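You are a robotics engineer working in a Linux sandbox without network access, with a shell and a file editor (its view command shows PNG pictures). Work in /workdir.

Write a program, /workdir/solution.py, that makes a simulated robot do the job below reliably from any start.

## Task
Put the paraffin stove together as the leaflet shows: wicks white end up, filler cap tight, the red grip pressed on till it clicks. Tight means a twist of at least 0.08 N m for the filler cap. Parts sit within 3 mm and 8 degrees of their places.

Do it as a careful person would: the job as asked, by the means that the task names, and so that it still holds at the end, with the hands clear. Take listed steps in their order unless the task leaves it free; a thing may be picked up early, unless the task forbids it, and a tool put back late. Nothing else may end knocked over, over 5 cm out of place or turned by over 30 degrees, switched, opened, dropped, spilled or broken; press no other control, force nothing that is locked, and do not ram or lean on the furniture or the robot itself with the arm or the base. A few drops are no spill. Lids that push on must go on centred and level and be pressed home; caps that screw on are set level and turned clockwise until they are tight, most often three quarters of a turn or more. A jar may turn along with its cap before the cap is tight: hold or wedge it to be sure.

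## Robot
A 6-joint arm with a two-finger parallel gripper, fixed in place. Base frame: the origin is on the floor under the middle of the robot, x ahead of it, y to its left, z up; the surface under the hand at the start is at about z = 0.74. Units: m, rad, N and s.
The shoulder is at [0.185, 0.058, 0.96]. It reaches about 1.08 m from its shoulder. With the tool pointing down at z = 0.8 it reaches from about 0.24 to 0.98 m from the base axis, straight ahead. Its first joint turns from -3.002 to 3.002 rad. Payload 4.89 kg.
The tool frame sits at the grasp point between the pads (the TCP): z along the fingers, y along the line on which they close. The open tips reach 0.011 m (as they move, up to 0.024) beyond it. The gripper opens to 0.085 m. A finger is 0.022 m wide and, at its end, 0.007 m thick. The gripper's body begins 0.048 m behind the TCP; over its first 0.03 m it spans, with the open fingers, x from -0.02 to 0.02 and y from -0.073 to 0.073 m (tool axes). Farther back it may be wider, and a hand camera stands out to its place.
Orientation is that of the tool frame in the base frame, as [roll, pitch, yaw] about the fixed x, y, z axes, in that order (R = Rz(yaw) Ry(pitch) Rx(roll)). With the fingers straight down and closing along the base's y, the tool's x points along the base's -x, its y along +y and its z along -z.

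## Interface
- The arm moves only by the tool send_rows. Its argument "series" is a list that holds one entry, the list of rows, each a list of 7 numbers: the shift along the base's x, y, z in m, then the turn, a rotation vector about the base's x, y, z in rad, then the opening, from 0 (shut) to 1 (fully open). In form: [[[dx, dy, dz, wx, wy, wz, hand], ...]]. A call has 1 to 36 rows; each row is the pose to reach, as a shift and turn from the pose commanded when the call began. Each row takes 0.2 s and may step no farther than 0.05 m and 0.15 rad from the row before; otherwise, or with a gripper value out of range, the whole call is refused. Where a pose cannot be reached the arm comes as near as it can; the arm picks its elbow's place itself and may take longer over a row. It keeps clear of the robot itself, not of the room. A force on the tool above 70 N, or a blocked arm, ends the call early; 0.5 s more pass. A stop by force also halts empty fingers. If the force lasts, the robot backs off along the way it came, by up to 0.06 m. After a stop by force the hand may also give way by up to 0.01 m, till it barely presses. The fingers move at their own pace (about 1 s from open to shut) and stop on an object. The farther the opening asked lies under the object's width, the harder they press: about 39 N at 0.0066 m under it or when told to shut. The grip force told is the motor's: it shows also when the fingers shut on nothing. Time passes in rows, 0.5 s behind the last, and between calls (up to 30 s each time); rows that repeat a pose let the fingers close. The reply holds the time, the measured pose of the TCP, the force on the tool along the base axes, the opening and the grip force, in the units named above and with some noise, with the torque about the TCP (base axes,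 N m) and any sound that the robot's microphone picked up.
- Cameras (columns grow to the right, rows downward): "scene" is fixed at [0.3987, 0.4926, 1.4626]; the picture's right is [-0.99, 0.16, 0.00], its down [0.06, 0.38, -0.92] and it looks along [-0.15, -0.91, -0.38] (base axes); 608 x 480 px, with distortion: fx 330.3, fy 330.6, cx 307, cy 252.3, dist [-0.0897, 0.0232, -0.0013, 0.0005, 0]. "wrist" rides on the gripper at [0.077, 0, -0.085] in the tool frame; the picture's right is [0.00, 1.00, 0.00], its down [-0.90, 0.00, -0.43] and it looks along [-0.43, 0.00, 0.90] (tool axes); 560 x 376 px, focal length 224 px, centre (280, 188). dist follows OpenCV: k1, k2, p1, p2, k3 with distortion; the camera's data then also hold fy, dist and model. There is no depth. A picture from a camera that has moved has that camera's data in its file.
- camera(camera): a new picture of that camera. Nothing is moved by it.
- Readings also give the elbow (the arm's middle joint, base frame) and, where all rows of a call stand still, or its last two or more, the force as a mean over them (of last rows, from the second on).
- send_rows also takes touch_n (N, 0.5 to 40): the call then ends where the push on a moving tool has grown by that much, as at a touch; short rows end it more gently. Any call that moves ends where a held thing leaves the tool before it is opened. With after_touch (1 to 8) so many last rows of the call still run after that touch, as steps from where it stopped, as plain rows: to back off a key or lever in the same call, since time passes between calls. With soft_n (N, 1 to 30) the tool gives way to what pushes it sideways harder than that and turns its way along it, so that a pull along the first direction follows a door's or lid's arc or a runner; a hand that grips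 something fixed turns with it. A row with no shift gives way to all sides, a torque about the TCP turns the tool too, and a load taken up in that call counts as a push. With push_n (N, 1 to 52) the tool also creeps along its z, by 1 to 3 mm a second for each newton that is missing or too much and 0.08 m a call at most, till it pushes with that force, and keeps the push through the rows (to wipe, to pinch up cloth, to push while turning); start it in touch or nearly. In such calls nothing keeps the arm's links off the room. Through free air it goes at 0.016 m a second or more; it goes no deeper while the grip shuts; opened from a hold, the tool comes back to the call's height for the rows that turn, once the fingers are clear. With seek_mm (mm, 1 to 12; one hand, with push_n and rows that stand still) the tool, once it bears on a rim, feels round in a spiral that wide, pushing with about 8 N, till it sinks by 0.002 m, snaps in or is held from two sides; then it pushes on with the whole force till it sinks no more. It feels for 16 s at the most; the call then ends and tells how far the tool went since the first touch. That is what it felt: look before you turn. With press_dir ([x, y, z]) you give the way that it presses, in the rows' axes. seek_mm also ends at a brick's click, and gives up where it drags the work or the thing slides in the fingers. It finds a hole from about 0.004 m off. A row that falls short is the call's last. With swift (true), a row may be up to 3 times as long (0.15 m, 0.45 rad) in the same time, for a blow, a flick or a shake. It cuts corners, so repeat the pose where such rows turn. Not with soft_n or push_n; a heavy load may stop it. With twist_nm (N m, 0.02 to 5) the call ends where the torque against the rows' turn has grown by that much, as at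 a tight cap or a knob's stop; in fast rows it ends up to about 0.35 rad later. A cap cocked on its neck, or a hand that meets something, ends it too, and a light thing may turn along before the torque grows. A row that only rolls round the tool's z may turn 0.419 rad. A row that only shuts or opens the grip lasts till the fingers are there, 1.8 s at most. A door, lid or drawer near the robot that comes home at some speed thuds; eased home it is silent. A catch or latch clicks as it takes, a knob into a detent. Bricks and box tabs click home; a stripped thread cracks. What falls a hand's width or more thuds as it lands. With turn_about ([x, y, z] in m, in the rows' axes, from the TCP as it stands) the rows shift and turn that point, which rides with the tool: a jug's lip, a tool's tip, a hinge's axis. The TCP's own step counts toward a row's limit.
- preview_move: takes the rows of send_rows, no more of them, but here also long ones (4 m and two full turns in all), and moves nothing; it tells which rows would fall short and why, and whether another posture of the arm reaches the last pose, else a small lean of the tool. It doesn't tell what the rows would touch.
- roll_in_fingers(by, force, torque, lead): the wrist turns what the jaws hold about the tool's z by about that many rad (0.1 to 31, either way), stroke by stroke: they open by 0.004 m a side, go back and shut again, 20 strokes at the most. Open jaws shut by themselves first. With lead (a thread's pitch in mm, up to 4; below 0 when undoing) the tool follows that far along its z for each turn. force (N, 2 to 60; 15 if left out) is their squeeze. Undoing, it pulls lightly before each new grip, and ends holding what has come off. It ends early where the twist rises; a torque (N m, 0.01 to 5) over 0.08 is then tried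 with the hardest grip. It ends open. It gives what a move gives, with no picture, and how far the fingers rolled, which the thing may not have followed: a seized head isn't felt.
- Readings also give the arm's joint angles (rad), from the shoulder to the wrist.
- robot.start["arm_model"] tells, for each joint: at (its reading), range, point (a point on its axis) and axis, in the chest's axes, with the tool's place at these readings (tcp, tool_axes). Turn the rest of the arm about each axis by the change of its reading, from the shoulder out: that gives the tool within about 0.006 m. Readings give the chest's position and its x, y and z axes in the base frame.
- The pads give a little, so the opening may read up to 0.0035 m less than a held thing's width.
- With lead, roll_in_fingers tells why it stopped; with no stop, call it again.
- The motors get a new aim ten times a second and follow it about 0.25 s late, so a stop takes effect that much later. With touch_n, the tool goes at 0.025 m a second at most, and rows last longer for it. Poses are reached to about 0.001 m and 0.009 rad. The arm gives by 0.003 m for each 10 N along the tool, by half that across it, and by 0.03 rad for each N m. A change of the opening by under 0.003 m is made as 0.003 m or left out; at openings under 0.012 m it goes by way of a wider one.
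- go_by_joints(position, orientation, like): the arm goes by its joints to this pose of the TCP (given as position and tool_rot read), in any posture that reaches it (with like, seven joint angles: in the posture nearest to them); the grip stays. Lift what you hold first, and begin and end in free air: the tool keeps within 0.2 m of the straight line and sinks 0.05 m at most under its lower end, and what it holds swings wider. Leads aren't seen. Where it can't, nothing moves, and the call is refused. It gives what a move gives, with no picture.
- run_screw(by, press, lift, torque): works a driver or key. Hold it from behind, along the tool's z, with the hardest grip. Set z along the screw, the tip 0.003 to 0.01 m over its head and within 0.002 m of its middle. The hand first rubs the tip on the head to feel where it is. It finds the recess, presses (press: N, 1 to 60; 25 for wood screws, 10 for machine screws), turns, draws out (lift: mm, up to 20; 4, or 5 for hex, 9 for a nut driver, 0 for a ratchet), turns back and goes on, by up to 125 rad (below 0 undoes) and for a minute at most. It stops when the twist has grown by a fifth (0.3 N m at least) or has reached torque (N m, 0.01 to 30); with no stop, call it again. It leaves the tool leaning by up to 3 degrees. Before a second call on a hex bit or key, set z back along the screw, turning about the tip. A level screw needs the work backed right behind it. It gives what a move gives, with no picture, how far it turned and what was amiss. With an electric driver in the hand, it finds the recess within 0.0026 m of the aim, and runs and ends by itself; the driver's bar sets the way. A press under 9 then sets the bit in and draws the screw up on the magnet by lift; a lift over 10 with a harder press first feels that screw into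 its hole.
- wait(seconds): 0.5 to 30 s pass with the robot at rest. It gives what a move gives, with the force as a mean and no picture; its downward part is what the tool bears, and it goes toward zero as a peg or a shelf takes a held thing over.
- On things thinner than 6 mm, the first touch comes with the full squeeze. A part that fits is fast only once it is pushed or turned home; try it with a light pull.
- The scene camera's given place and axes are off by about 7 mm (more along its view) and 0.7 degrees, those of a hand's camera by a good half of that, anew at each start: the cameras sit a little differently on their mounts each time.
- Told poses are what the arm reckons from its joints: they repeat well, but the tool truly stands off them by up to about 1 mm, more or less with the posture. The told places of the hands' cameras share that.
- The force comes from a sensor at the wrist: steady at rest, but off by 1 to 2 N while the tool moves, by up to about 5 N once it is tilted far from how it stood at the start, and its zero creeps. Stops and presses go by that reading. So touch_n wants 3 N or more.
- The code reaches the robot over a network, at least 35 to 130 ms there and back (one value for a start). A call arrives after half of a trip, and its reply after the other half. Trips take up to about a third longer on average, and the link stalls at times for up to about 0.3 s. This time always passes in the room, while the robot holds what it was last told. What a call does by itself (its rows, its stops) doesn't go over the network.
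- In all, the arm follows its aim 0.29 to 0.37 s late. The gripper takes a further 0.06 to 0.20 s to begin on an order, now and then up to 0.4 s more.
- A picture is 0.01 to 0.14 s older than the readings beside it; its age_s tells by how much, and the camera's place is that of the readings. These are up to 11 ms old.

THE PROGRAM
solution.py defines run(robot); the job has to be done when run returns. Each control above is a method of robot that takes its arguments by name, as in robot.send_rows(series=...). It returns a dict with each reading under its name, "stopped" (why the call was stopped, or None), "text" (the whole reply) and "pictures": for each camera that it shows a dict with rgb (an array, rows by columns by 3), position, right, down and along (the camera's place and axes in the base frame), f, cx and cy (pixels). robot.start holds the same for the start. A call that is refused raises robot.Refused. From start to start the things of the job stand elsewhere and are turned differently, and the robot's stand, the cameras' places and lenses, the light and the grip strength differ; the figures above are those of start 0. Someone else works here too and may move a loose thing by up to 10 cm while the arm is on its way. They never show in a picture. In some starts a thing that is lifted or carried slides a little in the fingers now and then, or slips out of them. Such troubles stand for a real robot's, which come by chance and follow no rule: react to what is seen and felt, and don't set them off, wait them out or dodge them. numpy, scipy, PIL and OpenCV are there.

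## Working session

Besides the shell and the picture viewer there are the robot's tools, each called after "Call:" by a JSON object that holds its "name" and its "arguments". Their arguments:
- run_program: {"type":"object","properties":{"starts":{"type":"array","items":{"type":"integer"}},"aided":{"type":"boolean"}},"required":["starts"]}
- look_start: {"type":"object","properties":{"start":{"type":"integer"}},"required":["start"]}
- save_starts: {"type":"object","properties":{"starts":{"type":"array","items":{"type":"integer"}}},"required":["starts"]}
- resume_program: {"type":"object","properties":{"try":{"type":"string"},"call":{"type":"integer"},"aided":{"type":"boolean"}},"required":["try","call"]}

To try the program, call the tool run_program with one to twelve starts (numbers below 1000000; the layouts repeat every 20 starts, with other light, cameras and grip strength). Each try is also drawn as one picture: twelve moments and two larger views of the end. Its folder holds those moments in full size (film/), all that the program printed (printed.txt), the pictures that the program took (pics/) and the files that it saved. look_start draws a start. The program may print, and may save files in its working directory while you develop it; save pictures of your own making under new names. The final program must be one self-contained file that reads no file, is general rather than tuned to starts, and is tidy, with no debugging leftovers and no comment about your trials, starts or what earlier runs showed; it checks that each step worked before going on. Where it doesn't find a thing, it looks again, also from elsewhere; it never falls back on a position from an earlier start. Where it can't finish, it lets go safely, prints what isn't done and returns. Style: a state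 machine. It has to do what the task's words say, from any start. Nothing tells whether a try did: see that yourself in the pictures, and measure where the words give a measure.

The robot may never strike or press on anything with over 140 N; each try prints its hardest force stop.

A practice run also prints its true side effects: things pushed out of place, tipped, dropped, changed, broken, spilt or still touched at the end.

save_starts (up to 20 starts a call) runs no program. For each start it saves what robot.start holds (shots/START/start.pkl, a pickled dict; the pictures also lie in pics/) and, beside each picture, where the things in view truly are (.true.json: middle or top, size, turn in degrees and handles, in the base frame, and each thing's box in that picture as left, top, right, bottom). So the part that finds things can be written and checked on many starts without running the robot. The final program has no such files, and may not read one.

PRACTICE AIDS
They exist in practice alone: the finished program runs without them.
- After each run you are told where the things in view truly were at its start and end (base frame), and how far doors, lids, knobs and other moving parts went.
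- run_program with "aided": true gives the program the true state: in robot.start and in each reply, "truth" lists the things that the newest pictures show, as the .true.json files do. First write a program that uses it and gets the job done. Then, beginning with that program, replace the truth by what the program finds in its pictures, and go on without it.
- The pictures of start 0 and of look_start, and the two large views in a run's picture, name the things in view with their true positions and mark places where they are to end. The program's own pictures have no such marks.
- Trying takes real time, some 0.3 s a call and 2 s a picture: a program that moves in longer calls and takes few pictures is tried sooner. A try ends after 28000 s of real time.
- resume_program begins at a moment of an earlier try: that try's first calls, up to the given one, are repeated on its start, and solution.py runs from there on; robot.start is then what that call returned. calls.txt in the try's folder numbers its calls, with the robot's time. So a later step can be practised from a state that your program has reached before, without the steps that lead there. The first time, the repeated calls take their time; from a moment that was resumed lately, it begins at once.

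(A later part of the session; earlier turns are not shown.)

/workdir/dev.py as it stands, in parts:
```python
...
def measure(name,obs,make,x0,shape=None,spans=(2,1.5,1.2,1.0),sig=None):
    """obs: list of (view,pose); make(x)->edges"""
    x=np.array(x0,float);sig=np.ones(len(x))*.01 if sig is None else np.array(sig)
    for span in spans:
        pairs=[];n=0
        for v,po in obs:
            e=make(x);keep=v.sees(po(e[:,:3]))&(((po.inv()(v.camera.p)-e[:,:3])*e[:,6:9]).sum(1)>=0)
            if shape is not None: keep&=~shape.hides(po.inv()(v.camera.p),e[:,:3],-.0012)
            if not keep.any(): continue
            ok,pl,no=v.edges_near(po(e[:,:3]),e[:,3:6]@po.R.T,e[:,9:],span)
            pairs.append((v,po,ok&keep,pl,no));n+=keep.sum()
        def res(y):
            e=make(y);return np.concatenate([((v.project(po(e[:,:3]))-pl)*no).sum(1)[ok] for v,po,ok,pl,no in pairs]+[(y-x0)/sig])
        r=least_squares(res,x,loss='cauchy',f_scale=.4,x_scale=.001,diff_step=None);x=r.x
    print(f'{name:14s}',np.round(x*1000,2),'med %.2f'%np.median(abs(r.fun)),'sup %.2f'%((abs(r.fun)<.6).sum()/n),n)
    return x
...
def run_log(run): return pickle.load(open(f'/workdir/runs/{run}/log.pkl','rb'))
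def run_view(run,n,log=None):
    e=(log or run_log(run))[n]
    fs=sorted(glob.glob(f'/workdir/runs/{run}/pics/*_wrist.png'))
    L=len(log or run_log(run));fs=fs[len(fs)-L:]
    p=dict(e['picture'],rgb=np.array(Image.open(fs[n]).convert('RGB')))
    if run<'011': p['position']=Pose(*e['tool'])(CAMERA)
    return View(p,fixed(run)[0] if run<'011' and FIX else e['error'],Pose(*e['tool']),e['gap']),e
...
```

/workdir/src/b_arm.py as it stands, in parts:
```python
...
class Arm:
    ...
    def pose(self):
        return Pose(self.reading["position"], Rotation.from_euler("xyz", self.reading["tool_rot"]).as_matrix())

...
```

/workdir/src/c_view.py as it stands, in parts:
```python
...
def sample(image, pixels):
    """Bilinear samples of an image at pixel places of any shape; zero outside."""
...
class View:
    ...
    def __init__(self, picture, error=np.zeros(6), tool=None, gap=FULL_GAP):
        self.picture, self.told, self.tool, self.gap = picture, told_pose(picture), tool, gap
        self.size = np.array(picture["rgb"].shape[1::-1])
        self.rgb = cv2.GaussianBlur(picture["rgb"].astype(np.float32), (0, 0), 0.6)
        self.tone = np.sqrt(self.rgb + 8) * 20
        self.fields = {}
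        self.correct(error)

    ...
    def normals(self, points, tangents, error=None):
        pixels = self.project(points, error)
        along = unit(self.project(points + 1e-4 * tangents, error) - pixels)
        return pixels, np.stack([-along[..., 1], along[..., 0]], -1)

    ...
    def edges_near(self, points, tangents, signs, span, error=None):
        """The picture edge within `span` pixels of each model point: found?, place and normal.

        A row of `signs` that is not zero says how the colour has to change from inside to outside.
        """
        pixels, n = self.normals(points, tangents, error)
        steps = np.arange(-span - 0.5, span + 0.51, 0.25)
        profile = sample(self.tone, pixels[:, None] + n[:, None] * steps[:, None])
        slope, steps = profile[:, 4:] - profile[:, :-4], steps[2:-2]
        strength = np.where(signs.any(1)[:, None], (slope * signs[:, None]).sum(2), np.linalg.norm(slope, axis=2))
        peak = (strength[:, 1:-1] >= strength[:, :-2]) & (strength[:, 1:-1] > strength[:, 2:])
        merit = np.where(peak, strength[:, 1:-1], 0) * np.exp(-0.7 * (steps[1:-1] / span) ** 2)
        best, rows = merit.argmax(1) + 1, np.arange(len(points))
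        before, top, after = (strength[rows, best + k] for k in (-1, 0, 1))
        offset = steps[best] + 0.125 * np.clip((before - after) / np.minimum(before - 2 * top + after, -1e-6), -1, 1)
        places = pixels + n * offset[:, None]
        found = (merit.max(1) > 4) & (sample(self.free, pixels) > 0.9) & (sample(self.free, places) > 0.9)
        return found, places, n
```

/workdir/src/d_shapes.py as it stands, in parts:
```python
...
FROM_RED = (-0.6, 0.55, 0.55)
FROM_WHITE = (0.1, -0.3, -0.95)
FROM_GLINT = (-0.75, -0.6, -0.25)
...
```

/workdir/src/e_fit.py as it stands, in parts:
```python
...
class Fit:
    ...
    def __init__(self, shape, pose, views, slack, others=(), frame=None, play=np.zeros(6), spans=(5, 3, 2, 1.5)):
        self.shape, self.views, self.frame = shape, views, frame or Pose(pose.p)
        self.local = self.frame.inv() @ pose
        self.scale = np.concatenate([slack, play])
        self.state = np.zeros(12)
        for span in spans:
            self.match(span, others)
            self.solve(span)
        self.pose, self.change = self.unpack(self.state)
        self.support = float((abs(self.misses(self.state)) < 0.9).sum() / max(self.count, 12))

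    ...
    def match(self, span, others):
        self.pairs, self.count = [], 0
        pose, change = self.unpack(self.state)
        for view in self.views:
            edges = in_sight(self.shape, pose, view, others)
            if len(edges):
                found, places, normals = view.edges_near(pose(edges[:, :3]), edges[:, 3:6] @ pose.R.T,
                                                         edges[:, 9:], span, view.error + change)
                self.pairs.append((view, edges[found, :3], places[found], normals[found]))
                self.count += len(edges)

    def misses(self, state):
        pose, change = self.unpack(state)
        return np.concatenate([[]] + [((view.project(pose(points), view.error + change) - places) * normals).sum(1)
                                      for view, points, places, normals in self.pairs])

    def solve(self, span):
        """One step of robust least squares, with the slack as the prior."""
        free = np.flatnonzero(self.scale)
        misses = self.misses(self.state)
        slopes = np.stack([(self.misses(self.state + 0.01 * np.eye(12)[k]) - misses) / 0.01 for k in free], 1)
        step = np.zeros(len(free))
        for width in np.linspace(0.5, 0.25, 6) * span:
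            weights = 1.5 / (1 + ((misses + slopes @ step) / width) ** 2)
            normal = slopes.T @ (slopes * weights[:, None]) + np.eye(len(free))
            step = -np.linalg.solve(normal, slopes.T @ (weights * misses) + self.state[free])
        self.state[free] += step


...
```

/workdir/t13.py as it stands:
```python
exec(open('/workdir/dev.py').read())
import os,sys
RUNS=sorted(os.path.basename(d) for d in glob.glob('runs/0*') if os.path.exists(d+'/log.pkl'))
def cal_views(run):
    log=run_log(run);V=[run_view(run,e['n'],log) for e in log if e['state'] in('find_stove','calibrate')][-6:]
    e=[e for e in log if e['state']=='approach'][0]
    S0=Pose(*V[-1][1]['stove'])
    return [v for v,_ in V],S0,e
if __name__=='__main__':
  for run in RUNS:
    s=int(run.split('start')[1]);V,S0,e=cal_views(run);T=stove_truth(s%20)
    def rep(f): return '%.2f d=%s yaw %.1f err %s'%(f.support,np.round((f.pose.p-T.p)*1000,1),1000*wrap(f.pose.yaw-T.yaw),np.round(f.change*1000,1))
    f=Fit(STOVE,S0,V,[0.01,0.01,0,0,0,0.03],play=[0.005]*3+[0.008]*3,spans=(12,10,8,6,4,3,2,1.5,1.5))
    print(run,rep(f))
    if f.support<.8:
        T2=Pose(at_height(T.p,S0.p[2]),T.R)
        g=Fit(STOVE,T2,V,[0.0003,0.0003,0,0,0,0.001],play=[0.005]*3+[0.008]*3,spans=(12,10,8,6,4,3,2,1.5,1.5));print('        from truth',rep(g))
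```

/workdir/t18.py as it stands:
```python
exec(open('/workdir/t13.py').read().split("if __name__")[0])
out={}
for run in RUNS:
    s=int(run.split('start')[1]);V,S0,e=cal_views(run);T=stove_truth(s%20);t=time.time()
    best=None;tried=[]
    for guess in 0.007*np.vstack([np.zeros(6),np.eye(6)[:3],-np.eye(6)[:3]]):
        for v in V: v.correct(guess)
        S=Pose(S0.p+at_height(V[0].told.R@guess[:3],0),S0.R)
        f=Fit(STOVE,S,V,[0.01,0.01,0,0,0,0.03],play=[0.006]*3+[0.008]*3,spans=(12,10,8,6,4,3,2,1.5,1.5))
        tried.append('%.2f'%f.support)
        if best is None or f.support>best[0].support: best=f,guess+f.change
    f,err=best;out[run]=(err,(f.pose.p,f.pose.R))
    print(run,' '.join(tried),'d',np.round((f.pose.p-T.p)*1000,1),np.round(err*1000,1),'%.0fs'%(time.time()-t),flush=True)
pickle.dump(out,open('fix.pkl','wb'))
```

View /workdir/v/a.png

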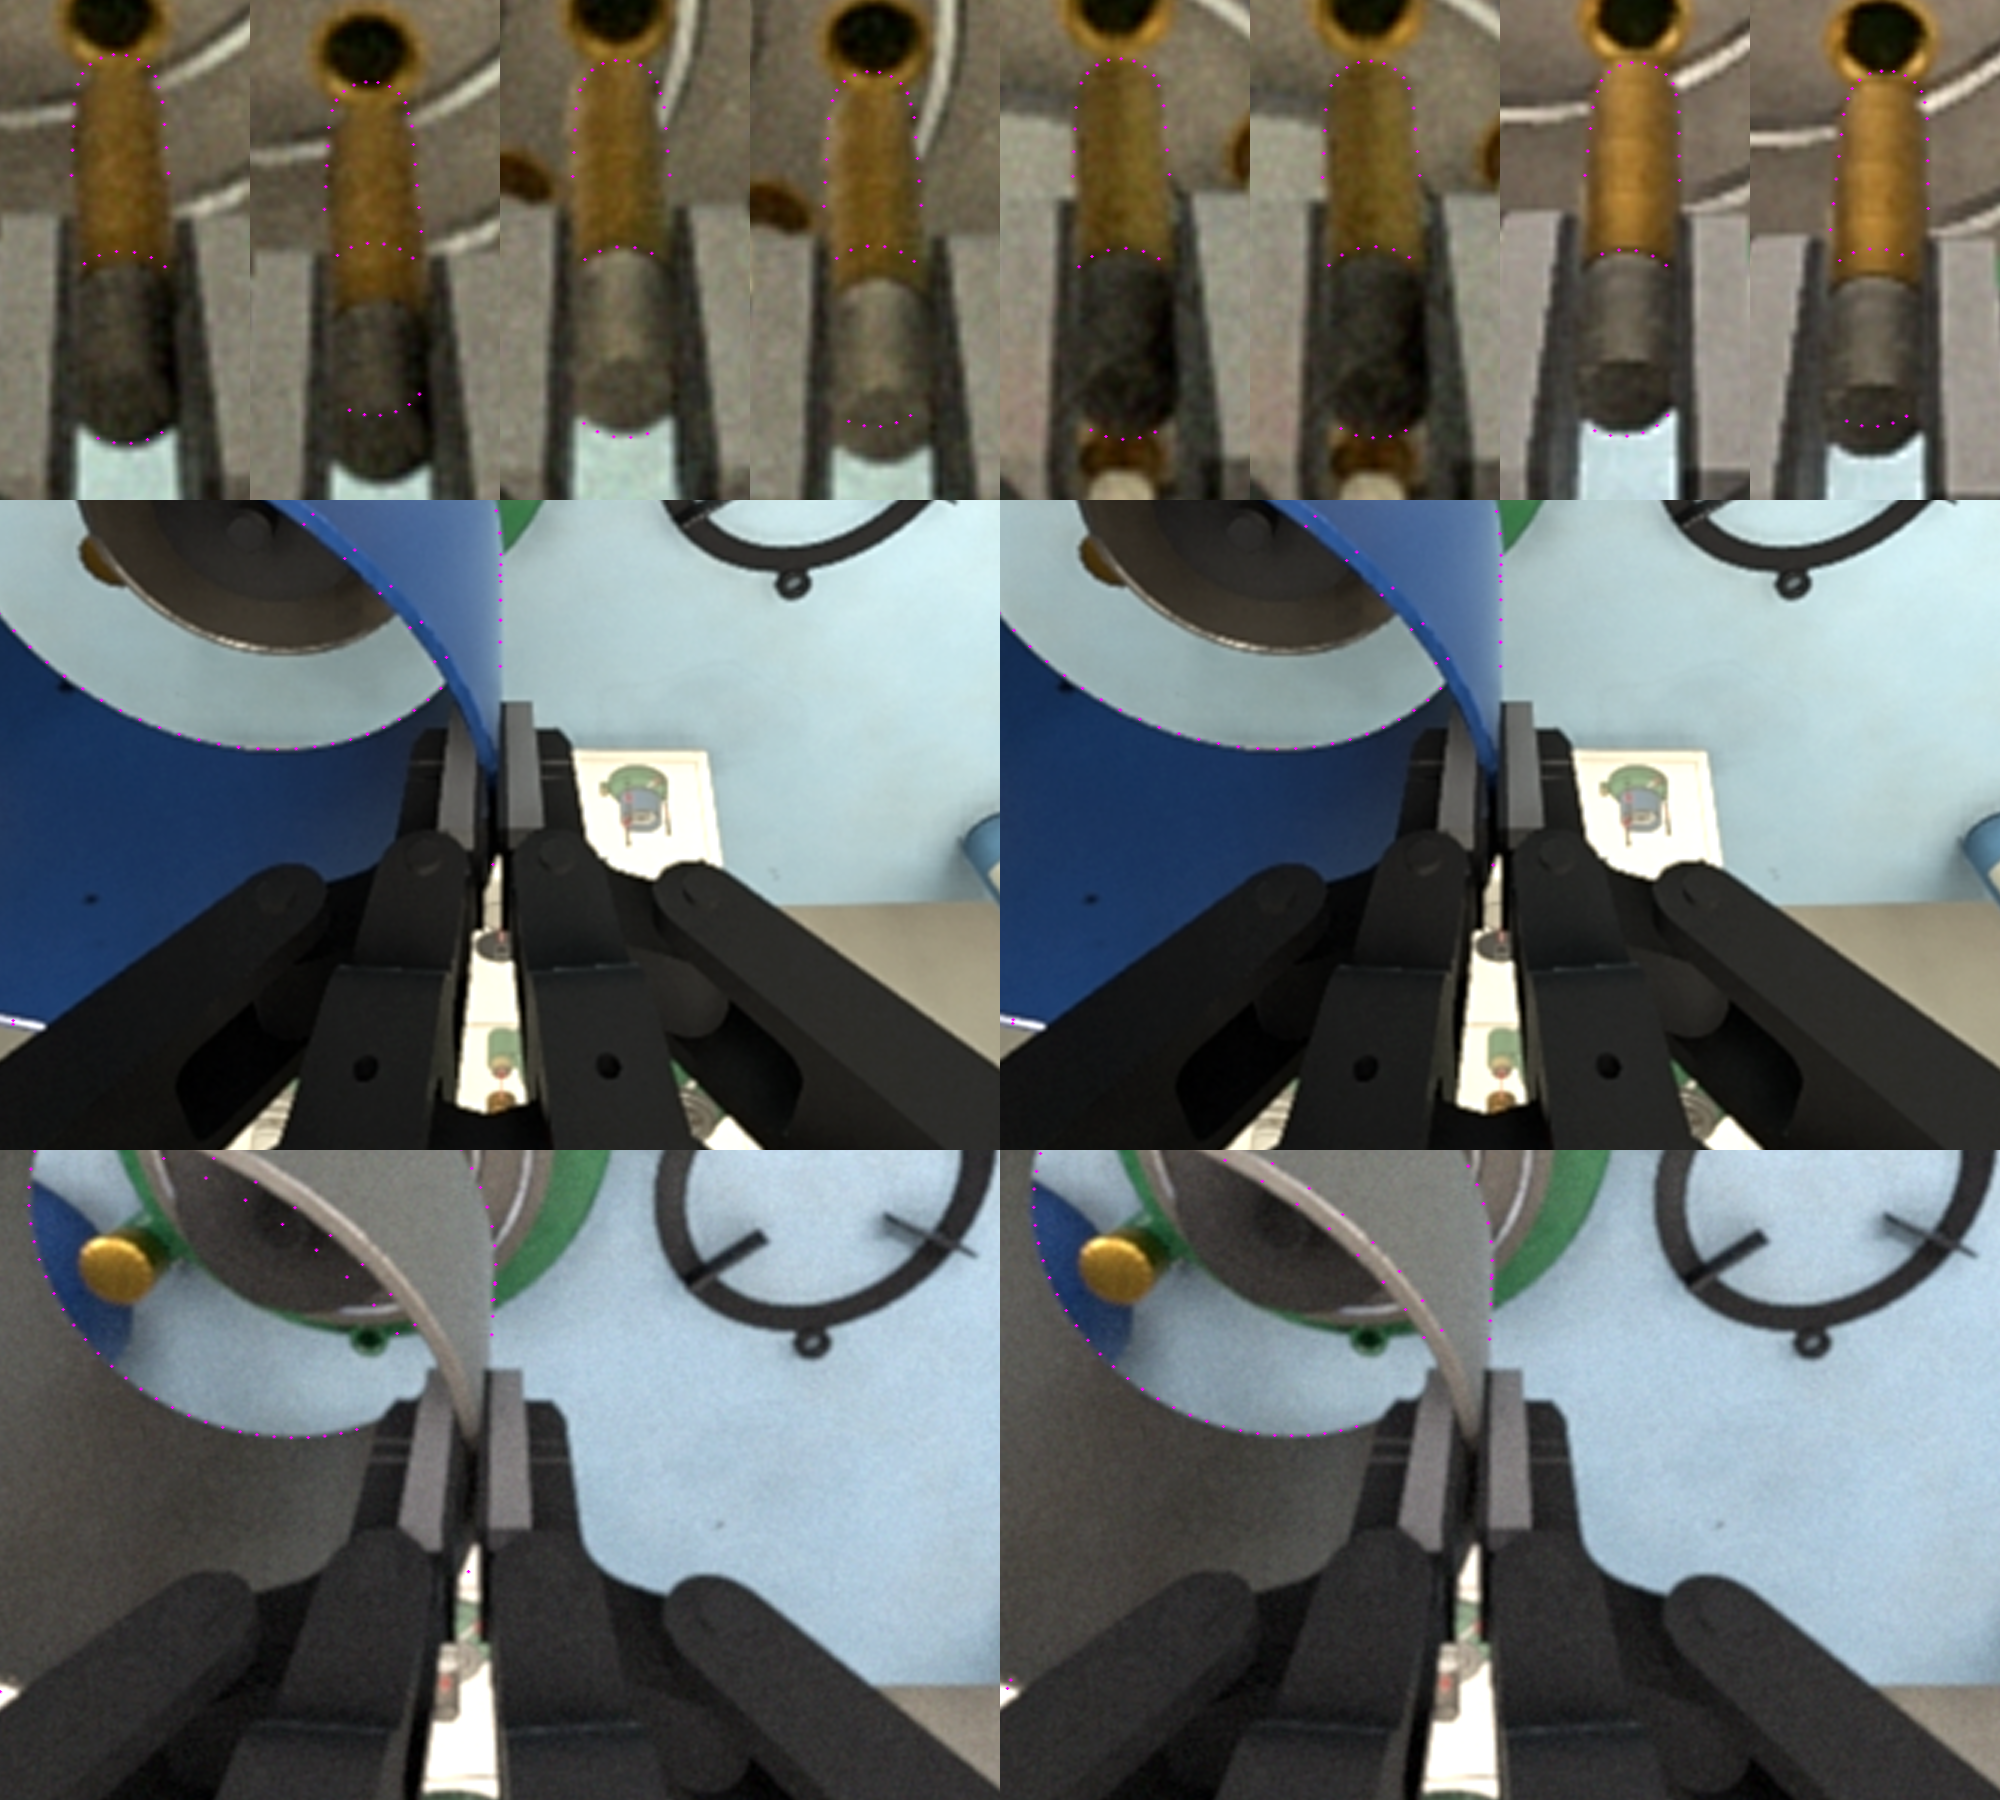

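```bash
cd /workdir && python3 - <<'E'
s=open('src/c_view.py').read()
s=s.replace("""        self.fields = {}
""","""        self.grain = 1.5 + float(np.median(np.linalg.norm(np.diff(self.tone, axis=0), axis=2)))
        self.fields = {}
""")
s=s.replace("""pixels of each model point: found?, place and normal.""","""pixels of each model point: how clear it is, place and normal.""")
s=s.replace("""        found = (merit.max(1) > 4) & (sample(self.free, pixels) > 0.9) & (sample(self.free, places) > 0.9)
        return found, places, n""","""        found = (merit.max(1) > 0) & (sample(self.free, pixels) > 0.9) & (sample(self.free, places) > 0.9)
        return found * np.clip(top / self.grain - 1, 0, 1), places, n""")
open('src/c_view.py','w').write(s)
s=open('src/e_fit.py').read()
s=s.replace("self.support = float((abs(self.misses(self.state)) < 0.9).sum() / max(self.count, 12))","self.support = float(self.clarity @ (abs(self.misses(self.state)) < 0.9) / max(self.count, 12))")
s=s.replace("self.pairs, self.count = [], 0","self.pairs, self.clarity, self.count = [], np.zeros(0), 0")
s=s.replace("""                found, places, normals = view.edges_near(pose(edges[:, :3]), edges[:, 3:6] @ pose.R.T,
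                                                         edges[:, 9:], span, view.error + change)
                self.pairs.append((view, edges[found, :3], places[found], normals[found]))
""","""                clarity, places, normals = view.edges_near(pose(edges[:, :3]), edges[:, 3:6] @ pose.R.T,
                                                           edges[:, 9:], span, view.error + change)
                self.pairs.append((view, edges[:, :3], places, normals))
                self.clarity = np.concatenate([self.clarity, clarity])
""")
s=s.replace("weights = 1.5 / (1","weights = 1.5 * self.clarity / (1")
open('src/e_fit.py','w').write(s)
s=open('src/d_shapes.py').read()
s=s.replace("FROM_WHITE = (0.1, -0.3, -0.95)","FROM_WHITE = (0.7, 0, -0.7)")
open('src/d_shapes.py','w').write(s)
s=open('dev.py').read()
s=s.replace("pairs.append((v,po,ok&keep,pl,no))","pairs.append((v,po,(ok>.3)&keep,pl,no))")
open('dev.py','w').write(s)
E
python3 - <<'E'
exec(open('/workdir/t13.py').read().split("if __name__")[0])
print([round(run_view(r,13 if len(run_log(r))>13 else 7)[0].grain,1) for r in RUNS])
E
time python3 t19.py 2>&1 | grep -v -e Warn -e x=np; python3 t18.py | cut -c1-90
```

```text
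[3.3, 4.3, 4.0, 3.2, 4.1, 3.0, 3.8, 2.6, 3.5, 3.7, 3.1, 2.7, 2.8, 3.3, 2.8, 2.7, 2.8, 3.7, 3.3]
009_start20 28 wick 0.63 0.66 slid-still [-1.4 -0.5 11.6] true-still None
009_start24 62 post 0.69 0.88 slid-still [-0.8 -0.1  3.3] true-still None
010_start27 48 heat shield 0.56 0.62 slid-still [-0.4 -1.   2. ] true-still [ 2.2  0.3 -1. ]
010_start29 44 large sleeve 0.45 0.61 slid-still [-0.7 -0.4  4.2] true-still [-1.5 -0.6  2.3]
010_start29 52 post 0.35 0.76 slid-still [-0.9  0.8 17.1] true-still [-0.3  1.3 15.6]
010_start34 50 heat shield 0.65 0.85 slid-still [-0.3  0.5  2.9] true-still [-0.2  0.6  1.8]
010_start37 19 wick 0.61 0.66 slid-still [-0.9  0.2  1.9] true-still [-0.3  0.5 -1. ]
filler cap 19 still [0.67 0.72 0.81] err med [-0.2 -0.6 -0.5] mad [0.7 0.3 0.3]
red grip 17 still [0.73 0.78 0.9 ] err med [ 0.2 -0.8 -0.3] mad [0. 0. 0.]
wick 125 still [0.53 0.69 0.85] err med [-0.   0.2 -1. ] mad [0.5 0.5 0.6]
small sleeve 15 still [0.7  0.77 0.84] err med [ 0.   0.3 -0.3] mad [0.5 0.6 0.5]
flame spreader 15 still [0.65 0.7  0.82] err med [-0.3  0.1 -0.9] mad [0.5 0.4 0.8]
large sleeve 14 still [0.45 0.61 0.78] err med [ 0.1 -0.3  0.1] mad [0.6 0.4 0.6]
heat shield 14 still [0.56 0.65 0.73] err med [ 0.5  0.4 -0.4] mad [0.6 0.3 0.9]
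post 37 still [0.35 0.74 0.87] err med [-0.5 -0.  -0. ] mad [0.5 0.7 0.6]
pot ring 10 still [0.64 0.69 0.78] err med [nan nan nan] mad [nan nan nan]
008_start1 0.85 0.61 0.85 0.86 0.85 0.62 0.85 d [-0.1 -0.3 -0.1] [-3.3  5.3 -0.1  8.8  3.8
009_start20 0.83 0.59 0.83 0.83 0.59 0.58 0.58 d [0.1 1.2 0.5] [ -1.4   2.5   4.9 -15.1  -
009_start22 0.86 0.86 0.85 0.86 0.86 0.86 0.85 d [ 0.3 -0.3 -0.3] [ 2.8 -3.6 -0.9 -9.  -3.
009_start23 0.89 0.89 0.88 0.90 0.59 0.64 0.89 d [ 0.2  0.3 -0.3] [ 4.5  1.1  7.   2.3 -0.
009_start24 0.84 0.85 0.65 0.85 0.64 0.85 0.84 d [-0.1 -0.1 -0.7] [ 0.9 -2.5 -4.3  1.1  5.
009_start25 0.88 0.88 0.87 0.88 0.63 0.64 0.66 d [ 0.3 -0.  -0. ] [  3.    3.5  -1.7 -11.4
009_start26 0.87 0.60 0.64 0.88 0.88 0.88 0.87 d [ 0.4  0.5 -0.2] [-3.7 -3.5  1.2  4.1 -5.
010_start27 0.83 0.82 0.81 0.83 0.60 0.83 0.83 d [-0.4 -0.5 -0.9] [ 1.7 -2.9 -5.1 -3.1  1.
010_start28 0.90 0.90 0.89 0.90 0.66 0.65 0.90 d [-0.  -0.5  0.4] [ 4.2  1.4  1.6 -4.   1.
010_start29 0.77 0.78 0.77 0.78 0.56 0.58 0.77 d [-0.2 -0.3 -0.8] [ 4.3 -3.4 11.5 -2.   0.
010_start30 0.79 0.79 0.78 0.79 0.51 0.78 0.78 d [ 0.   0.1 -0.4] [ 2.7  1.4  1.   1.8  9.
010_start31 0.83 0.82 0.82 0.84 0.83 0.84 0.83 d [-0.7  0.4 -0.1] [-0.  -0.8 -1.8  7.7 -0.
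010_start32 0.90 0.89 0.89 0.91 0.90 0.90 0.89 d [-0.2 -0.2  0.4] [ 2.  -2.4  4.2 -0.4 -0.
010_start33 0.89 0.89 0.88 0.89 0.64 0.65 0.66 d [ 0.1 -0.2  0.2] [ 7.1  2.5 -1.9 -4.7  6.
010_start34 0.91 0.90 0.90 0.91 0.90 0.90 0.90 d [ 0.  -0.2 -0.1] [ 1.9  1.   1.1 -4.6 -7.
010_start35 0.90 0.89 0.89 0.90 0.70 0.90 0.89 d [-0.2  0.1 -0.8] [ 1.3 -2.7  1.5  0.5  1.
010_start36 0.87 0.86 0.86 0.88 0.86 0.64 0.86 d [ 0.3  0.  -0.4] [ 1.5 -0.4 11.6 -0.2 -0.
010_start37 0.74 0.50 0.51 0.73 0.73 0.74 0.73 d [ 0.1 -0.7  0.1] [-0.2 -3.1 -8.3 -3.6 -6.
010_start38 0.90 0.90 0.88 0.90 0.66 0.89 0.89 d [-0.3 -0.4 -0.6] [ 3.9 -0.1 -1.5  2.2  4.
real	0m47.811s
user	0m42.958s
sys	0m0.304s
```

```bash
cd /workdir && ls && wc -l src/* && cat build.sh && cat src/a_head.py src/b_arm.py
```

```text
__pycache__
ba0.py
build.sh
dev.py
fix.pkl
geo.py
m1.py
m2.py
m3.py
m4.py
m5.py
meas.py
mont.py
pics
pk.py
runs
shots
solution.py
src
start0
t1.py
t10.py
t11.py
t12.py
t13.py
t14.py
t15.py
t16.py
t17.py
t18.py
t19.py
t2.py
t3.py
t4.py
t5.py
t6.py
t7.py
t8.py
t9.py
trace.py
v
x1.py
x2.py
x3.py
x4.py
x5.py
xh.py
xlib.py
y1.py
   86 src/a_head.py
  176 src/b_arm.py
  143 src/c_view.py
  212 src/d_shapes.py
  139 src/e_fit.py
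  125 src/f_bench.py
  286 src/g_job.py
 1167 total
#!/bin/bash
cd /workdir
cat src/[a-z]_*.py > solution.py
if [ "$1" != final ]; then cat trace.py $2 >> solution.py; fi
python3 -m py_compile solution.py && wc -l solution.py
"""Assemble the paraffin stove in the leaflet's order, guided by the wrist camera and by touch."""
import cv2
import numpy as np
from scipy.optimize import least_squares
from scipy.spatial.transform import Rotation

UP = np.array([0.0, 0.0, 1.0])
TAU = 2 * np.pi
TABLE = 0.74


# ---------------------------------------------------------------- geometry

def unit(v):
    return v / np.maximum(np.linalg.norm(v, axis=-1, keepdims=True), 1e-12)


def wrap(angle, period=TAU):
    return (angle + period / 2) % period - period / 2


def turn(vector):
    return Rotation.from_rotvec(vector).as_matrix()


def yawed(angle):
    return turn(UP * angle)


def radial(angle):
    angle = np.asarray(angle, float)
    return np.stack([np.cos(angle), np.sin(angle), np.zeros_like(angle)], -1)


def bearing(v):
    return float(np.arctan2(v[1], v[0]))


def flat(v):
    return float(np.hypot(v[0], v[1]))


def at_height(p, z):
    return np.array([p[0], p[1], z])


def hand_down(heading, lean=0.0):
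    """Tool axes with the fingers down (leaning ahead by `lean`) and the camera facing `heading`."""
    return yawed(heading) @ turn([0, -lean, 0]) @ np.diag([-1.0, 1.0, -1.0])


class Pose:
    """A rigid frame: origin p and axes R (as columns)."""

    def __init__(self, p, R=None):
        self.p = np.array(p, float)
        self.R = np.eye(3) if R is None else np.array(R, float)

    def __matmul__(self, other):
        return Pose(self.p + self.R @ other.p, self.R @ other.R)

    def __call__(self, points):
        return np.asarray(points, float) @ self.R.T + self.p

    def inv(self):
        return Pose(-self.R.T @ self.p, self.R.T)

    def nudged(self, step):
        """This frame shifted and turned about its origin, both in the outer axes."""
        return Pose(self.p + step[:3], turn(step[3:6]) @ self.R)

    @property
    def axis(self):
        return self.R[:, 2]

    @property
    def yaw(self):
        return bearing(self.R[:, 0])

    @property
    def tilt(self):
        return float(np.arccos(np.clip(self.R[2, 2], -1, 1)))


class Trouble(Exception):
    """A step did not go as planned; the text says what was seen or felt."""


# ---------------------------------------------------------------- the arm

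FULL_GAP = 0.085
EASE = 0.008  # how much wider than a part the fingers open to let it go
CAMERA = np.array([0.077, 0, -0.085])


def tip_reach(gap):
    """How far the fingertips stand beyond the TCP; they swing on a parallel linkage."""
    return float(np.sqrt(0.05714 ** 2 - (gap / 2 - 0.0049) ** 2) - 0.0328)


def hand_balls(gap):
    """The hand as balls in the tool frame: rows of x, y, z, radius."""
    tip, half = tip_reach(gap), gap / 2
    balls = [(0, 0, -0.088, 0.04), (0, 0, -0.13, 0.045), (0, 0, -0.18, 0.045), (0, 0, -0.24, 0.06),
             (0.088, 0, -0.1, 0.026), (0.06, 0, -0.12, 0.02), (-0.055, 0, -0.11, 0.026)]
    for side in (-1, 1):
        balls += [(x, side * (half + 0.0035), tip - z, 0.0035)
                  for x in (-0.008, 0, 0.008) for z in (0.0035, 0.013, 0.023, 0.034)]
        balls += [(x, side * (half + 0.008), tip - z, 0.006) for x in (-0.004, 0.004) for z in (0.02, 0.03)]
        balls += [(0, side * (half + 0.012), tip - 0.047, 0.016), (0, side * (0.04 + 0.18 * gap), -0.06, 0.02)]
    return np.array(balls)


class Reach:
    """What the arm can reach, from the link lengths in the robot's own model."""

    def __init__(self, start):
        model = start["arm_model"]
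        points = np.array(model["point"]) + start["chest position"]
        tcp = np.array(model["tcp"]) + start["chest position"]
        along, hinge = np.array(model["tool_axes"][2]), np.array(model["axis"][1])

        def span(a, b):
            return np.linalg.norm(np.cross(b - a, hinge))

        self.hand = (tcp - points[5]) @ along
        wrist = tcp - self.hand * along
        self.root = at_height(points[0], points[1][2])
        self.side = (wrist - self.root) @ hinge
        self.link = span(points[4], wrist)
        self.length = span(points[1], points[3]) + span(points[3], points[4])

    def azimuth(self, p):
        return bearing(p - self.root)

    def spare(self, pose):
        """How much further the two long links could stretch at this tool pose."""
        wrist = pose.p - self.hand * pose.axis - self.root
        swing = bearing(wrist) - np.arcsin(np.clip(self.side / max(flat(wrist), 1e-6), -1, 1))
        hinge = radial(swing + np.pi / 2)
        link = unit(np.cross(pose.axis, hinge))
        return self.length - np.linalg.norm(wrist - self.side * hinge - self.link * link)

    def leaned(self, pose):
        """The pose, leaning outward about the TCP no more than it takes to reach it."""
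        hinge = radial(self.azimuth(pose.p) - np.pi / 2)
        for lean in np.arange(0, 0.7, 0.01):
            tried = Pose(pose.p, turn(hinge * lean) @ pose.R)
            if self.spare(tried) > 0.008:
                return tried
        return self.drawn_in(tried)

    def drawn_in(self, pose):
        """The pose, moved toward the robot no more than it takes to reach it."""
        inward = -radial(self.azimuth(pose.p))
        for back in np.arange(0, 0.6, 0.005):
            tried = Pose(pose.p + inward * back, pose.R)
            if self.spare(tried) > 0.008:
                break
        return tried

    def heading(self, pose):
        """The way the camera faces, counted so that it never passes the wrist's stop."""
        azimuth = self.azimuth(pose.p)
        return azimuth + wrap(bearing(pose.R[:, 1]) - np.pi / 2 - azimuth)


class Arm:
    """Moves the tool, keeping track of the pose last commanded."""

    def __init__(self, robot):
        self.robot = robot
        self.reach = Reach(robot.start)
        self.reading = robot.start
        self.aim = self.pose
        self.opening = self.gap
        self.sounds = []
        self.lost = False

    @property
    def pose(self):
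        return Pose(self.reading["position"], Rotation.from_euler("xyz", self.reading["tool_rot"]).as_matrix())

    @property
    def gap(self):
        return float(np.clip(self.reading["finger_gap"], 0, FULL_GAP))

    @property
    def force(self):
        return np.array(self.reading.get("mean force", self.reading["contact_force"]), float)

    def note(self, reading):
        self.reading = reading
        self.sounds += [line[6:].strip() for line in reading["text"].splitlines() if line.startswith("heard:")]
        self.lost = self.lost or "left the tool" in (reading["stopped"] or "")

    def send(self, poses, **options):
        """Run the poses as rows; tell whether something stopped the arm on the way."""
        while poses:
            rows = []
            for pose in poses[:36]:
                spin = Rotation.from_matrix(pose.R @ self.aim.R.T).as_rotvec()
                if np.linalg.norm(spin) > 2.9:
                    break
                rows.append([*map(float, pose.p - self.aim.p), *map(float, spin), self.opening / FULL_GAP])
            self.note(self.robot.send_rows(series=[rows], **options))
            self.aim, poses = poses[len(rows) - 1], poses[len(rows):]
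            if self.reading["stopped"] or "commanded pose" in self.reading["text"]:
                self.aim = self.pose
                return True
        return False

    def line(self, start, goal, step, spin=0.12):
        """Poses along a straight line, with the hand turning the way that the wrist allows."""
        first, last = self.reach.heading(start), self.reach.heading(goal)
        base = yawed(-first) @ start.R
        tilt = Rotation.from_matrix(yawed(-last) @ goal.R @ base.T).as_rotvec()
        count = int(np.ceil(max(np.linalg.norm(goal.p - start.p) / step,
                                (abs(last - first) + np.linalg.norm(tilt)) / spin, 1)))
        return [Pose(start.p + (goal.p - start.p) * s, yawed(first + (last - first) * s) @ turn(tilt * s) @ base)
                for s in np.arange(1, count + 1) / count]

    def go(self, *goals, step=0.035):
        """Move through free air by way of these poses, and come to rest."""
        poses, last = [], self.aim
        for corner in goals:
            for pose in self.line(last, corner, step):
                pose = pose if self.reach.spare(pose) > 0.003 else self.reach.leaned(pose)
                poses += self.line(poses[-1] if poses else self.aim, pose, 0.048, 0.145)
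            poses.append(poses[-1])
            last = corner
        if self.send(poses):
            raise Trouble(self.reading["stopped"] or "the arm fell short")
        if np.linalg.norm(self.pose.p - self.aim.p) > 0.004 and np.linalg.norm(self.force) < 6:
            self.aim = self.pose
            raise Trouble("the arm is not where it was sent")

    def shift(self, offset, step=0.01):
        """Move by an offset without turning; tell whether the arm was stopped."""
        poses = self.line(self.aim, Pose(self.aim.p + offset, self.aim.R), step)
        return self.send(poses + poses[-1:])

    def feel(self, offset, force, step=0.004):
        """Move by an offset until the push has grown by `force`; tell whether it did."""
        return self.send(self.line(self.aim, Pose(self.aim.p + offset, self.aim.R), step), touch_n=force)

    def bring(self, point, target, tolerance=0.0005, tries=3):
        """Shift sideways until a point of the tool frame stands over the target."""
        for _ in range(tries):
            error = at_height(target - self.pose(point), 0)
            if flat(error) < tolerance:
                return
            self.shift(error * (1 if flat(error) > 0.0015 else 0.7))

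    def set_gap(self, gap):
        self.opening = float(np.clip(gap, 0, FULL_GAP))
        self.send([self.aim])
        self.lost = False

    def rest(self, seconds=0.5):
        self.note(self.robot.wait(seconds=seconds))
        return self.force
```

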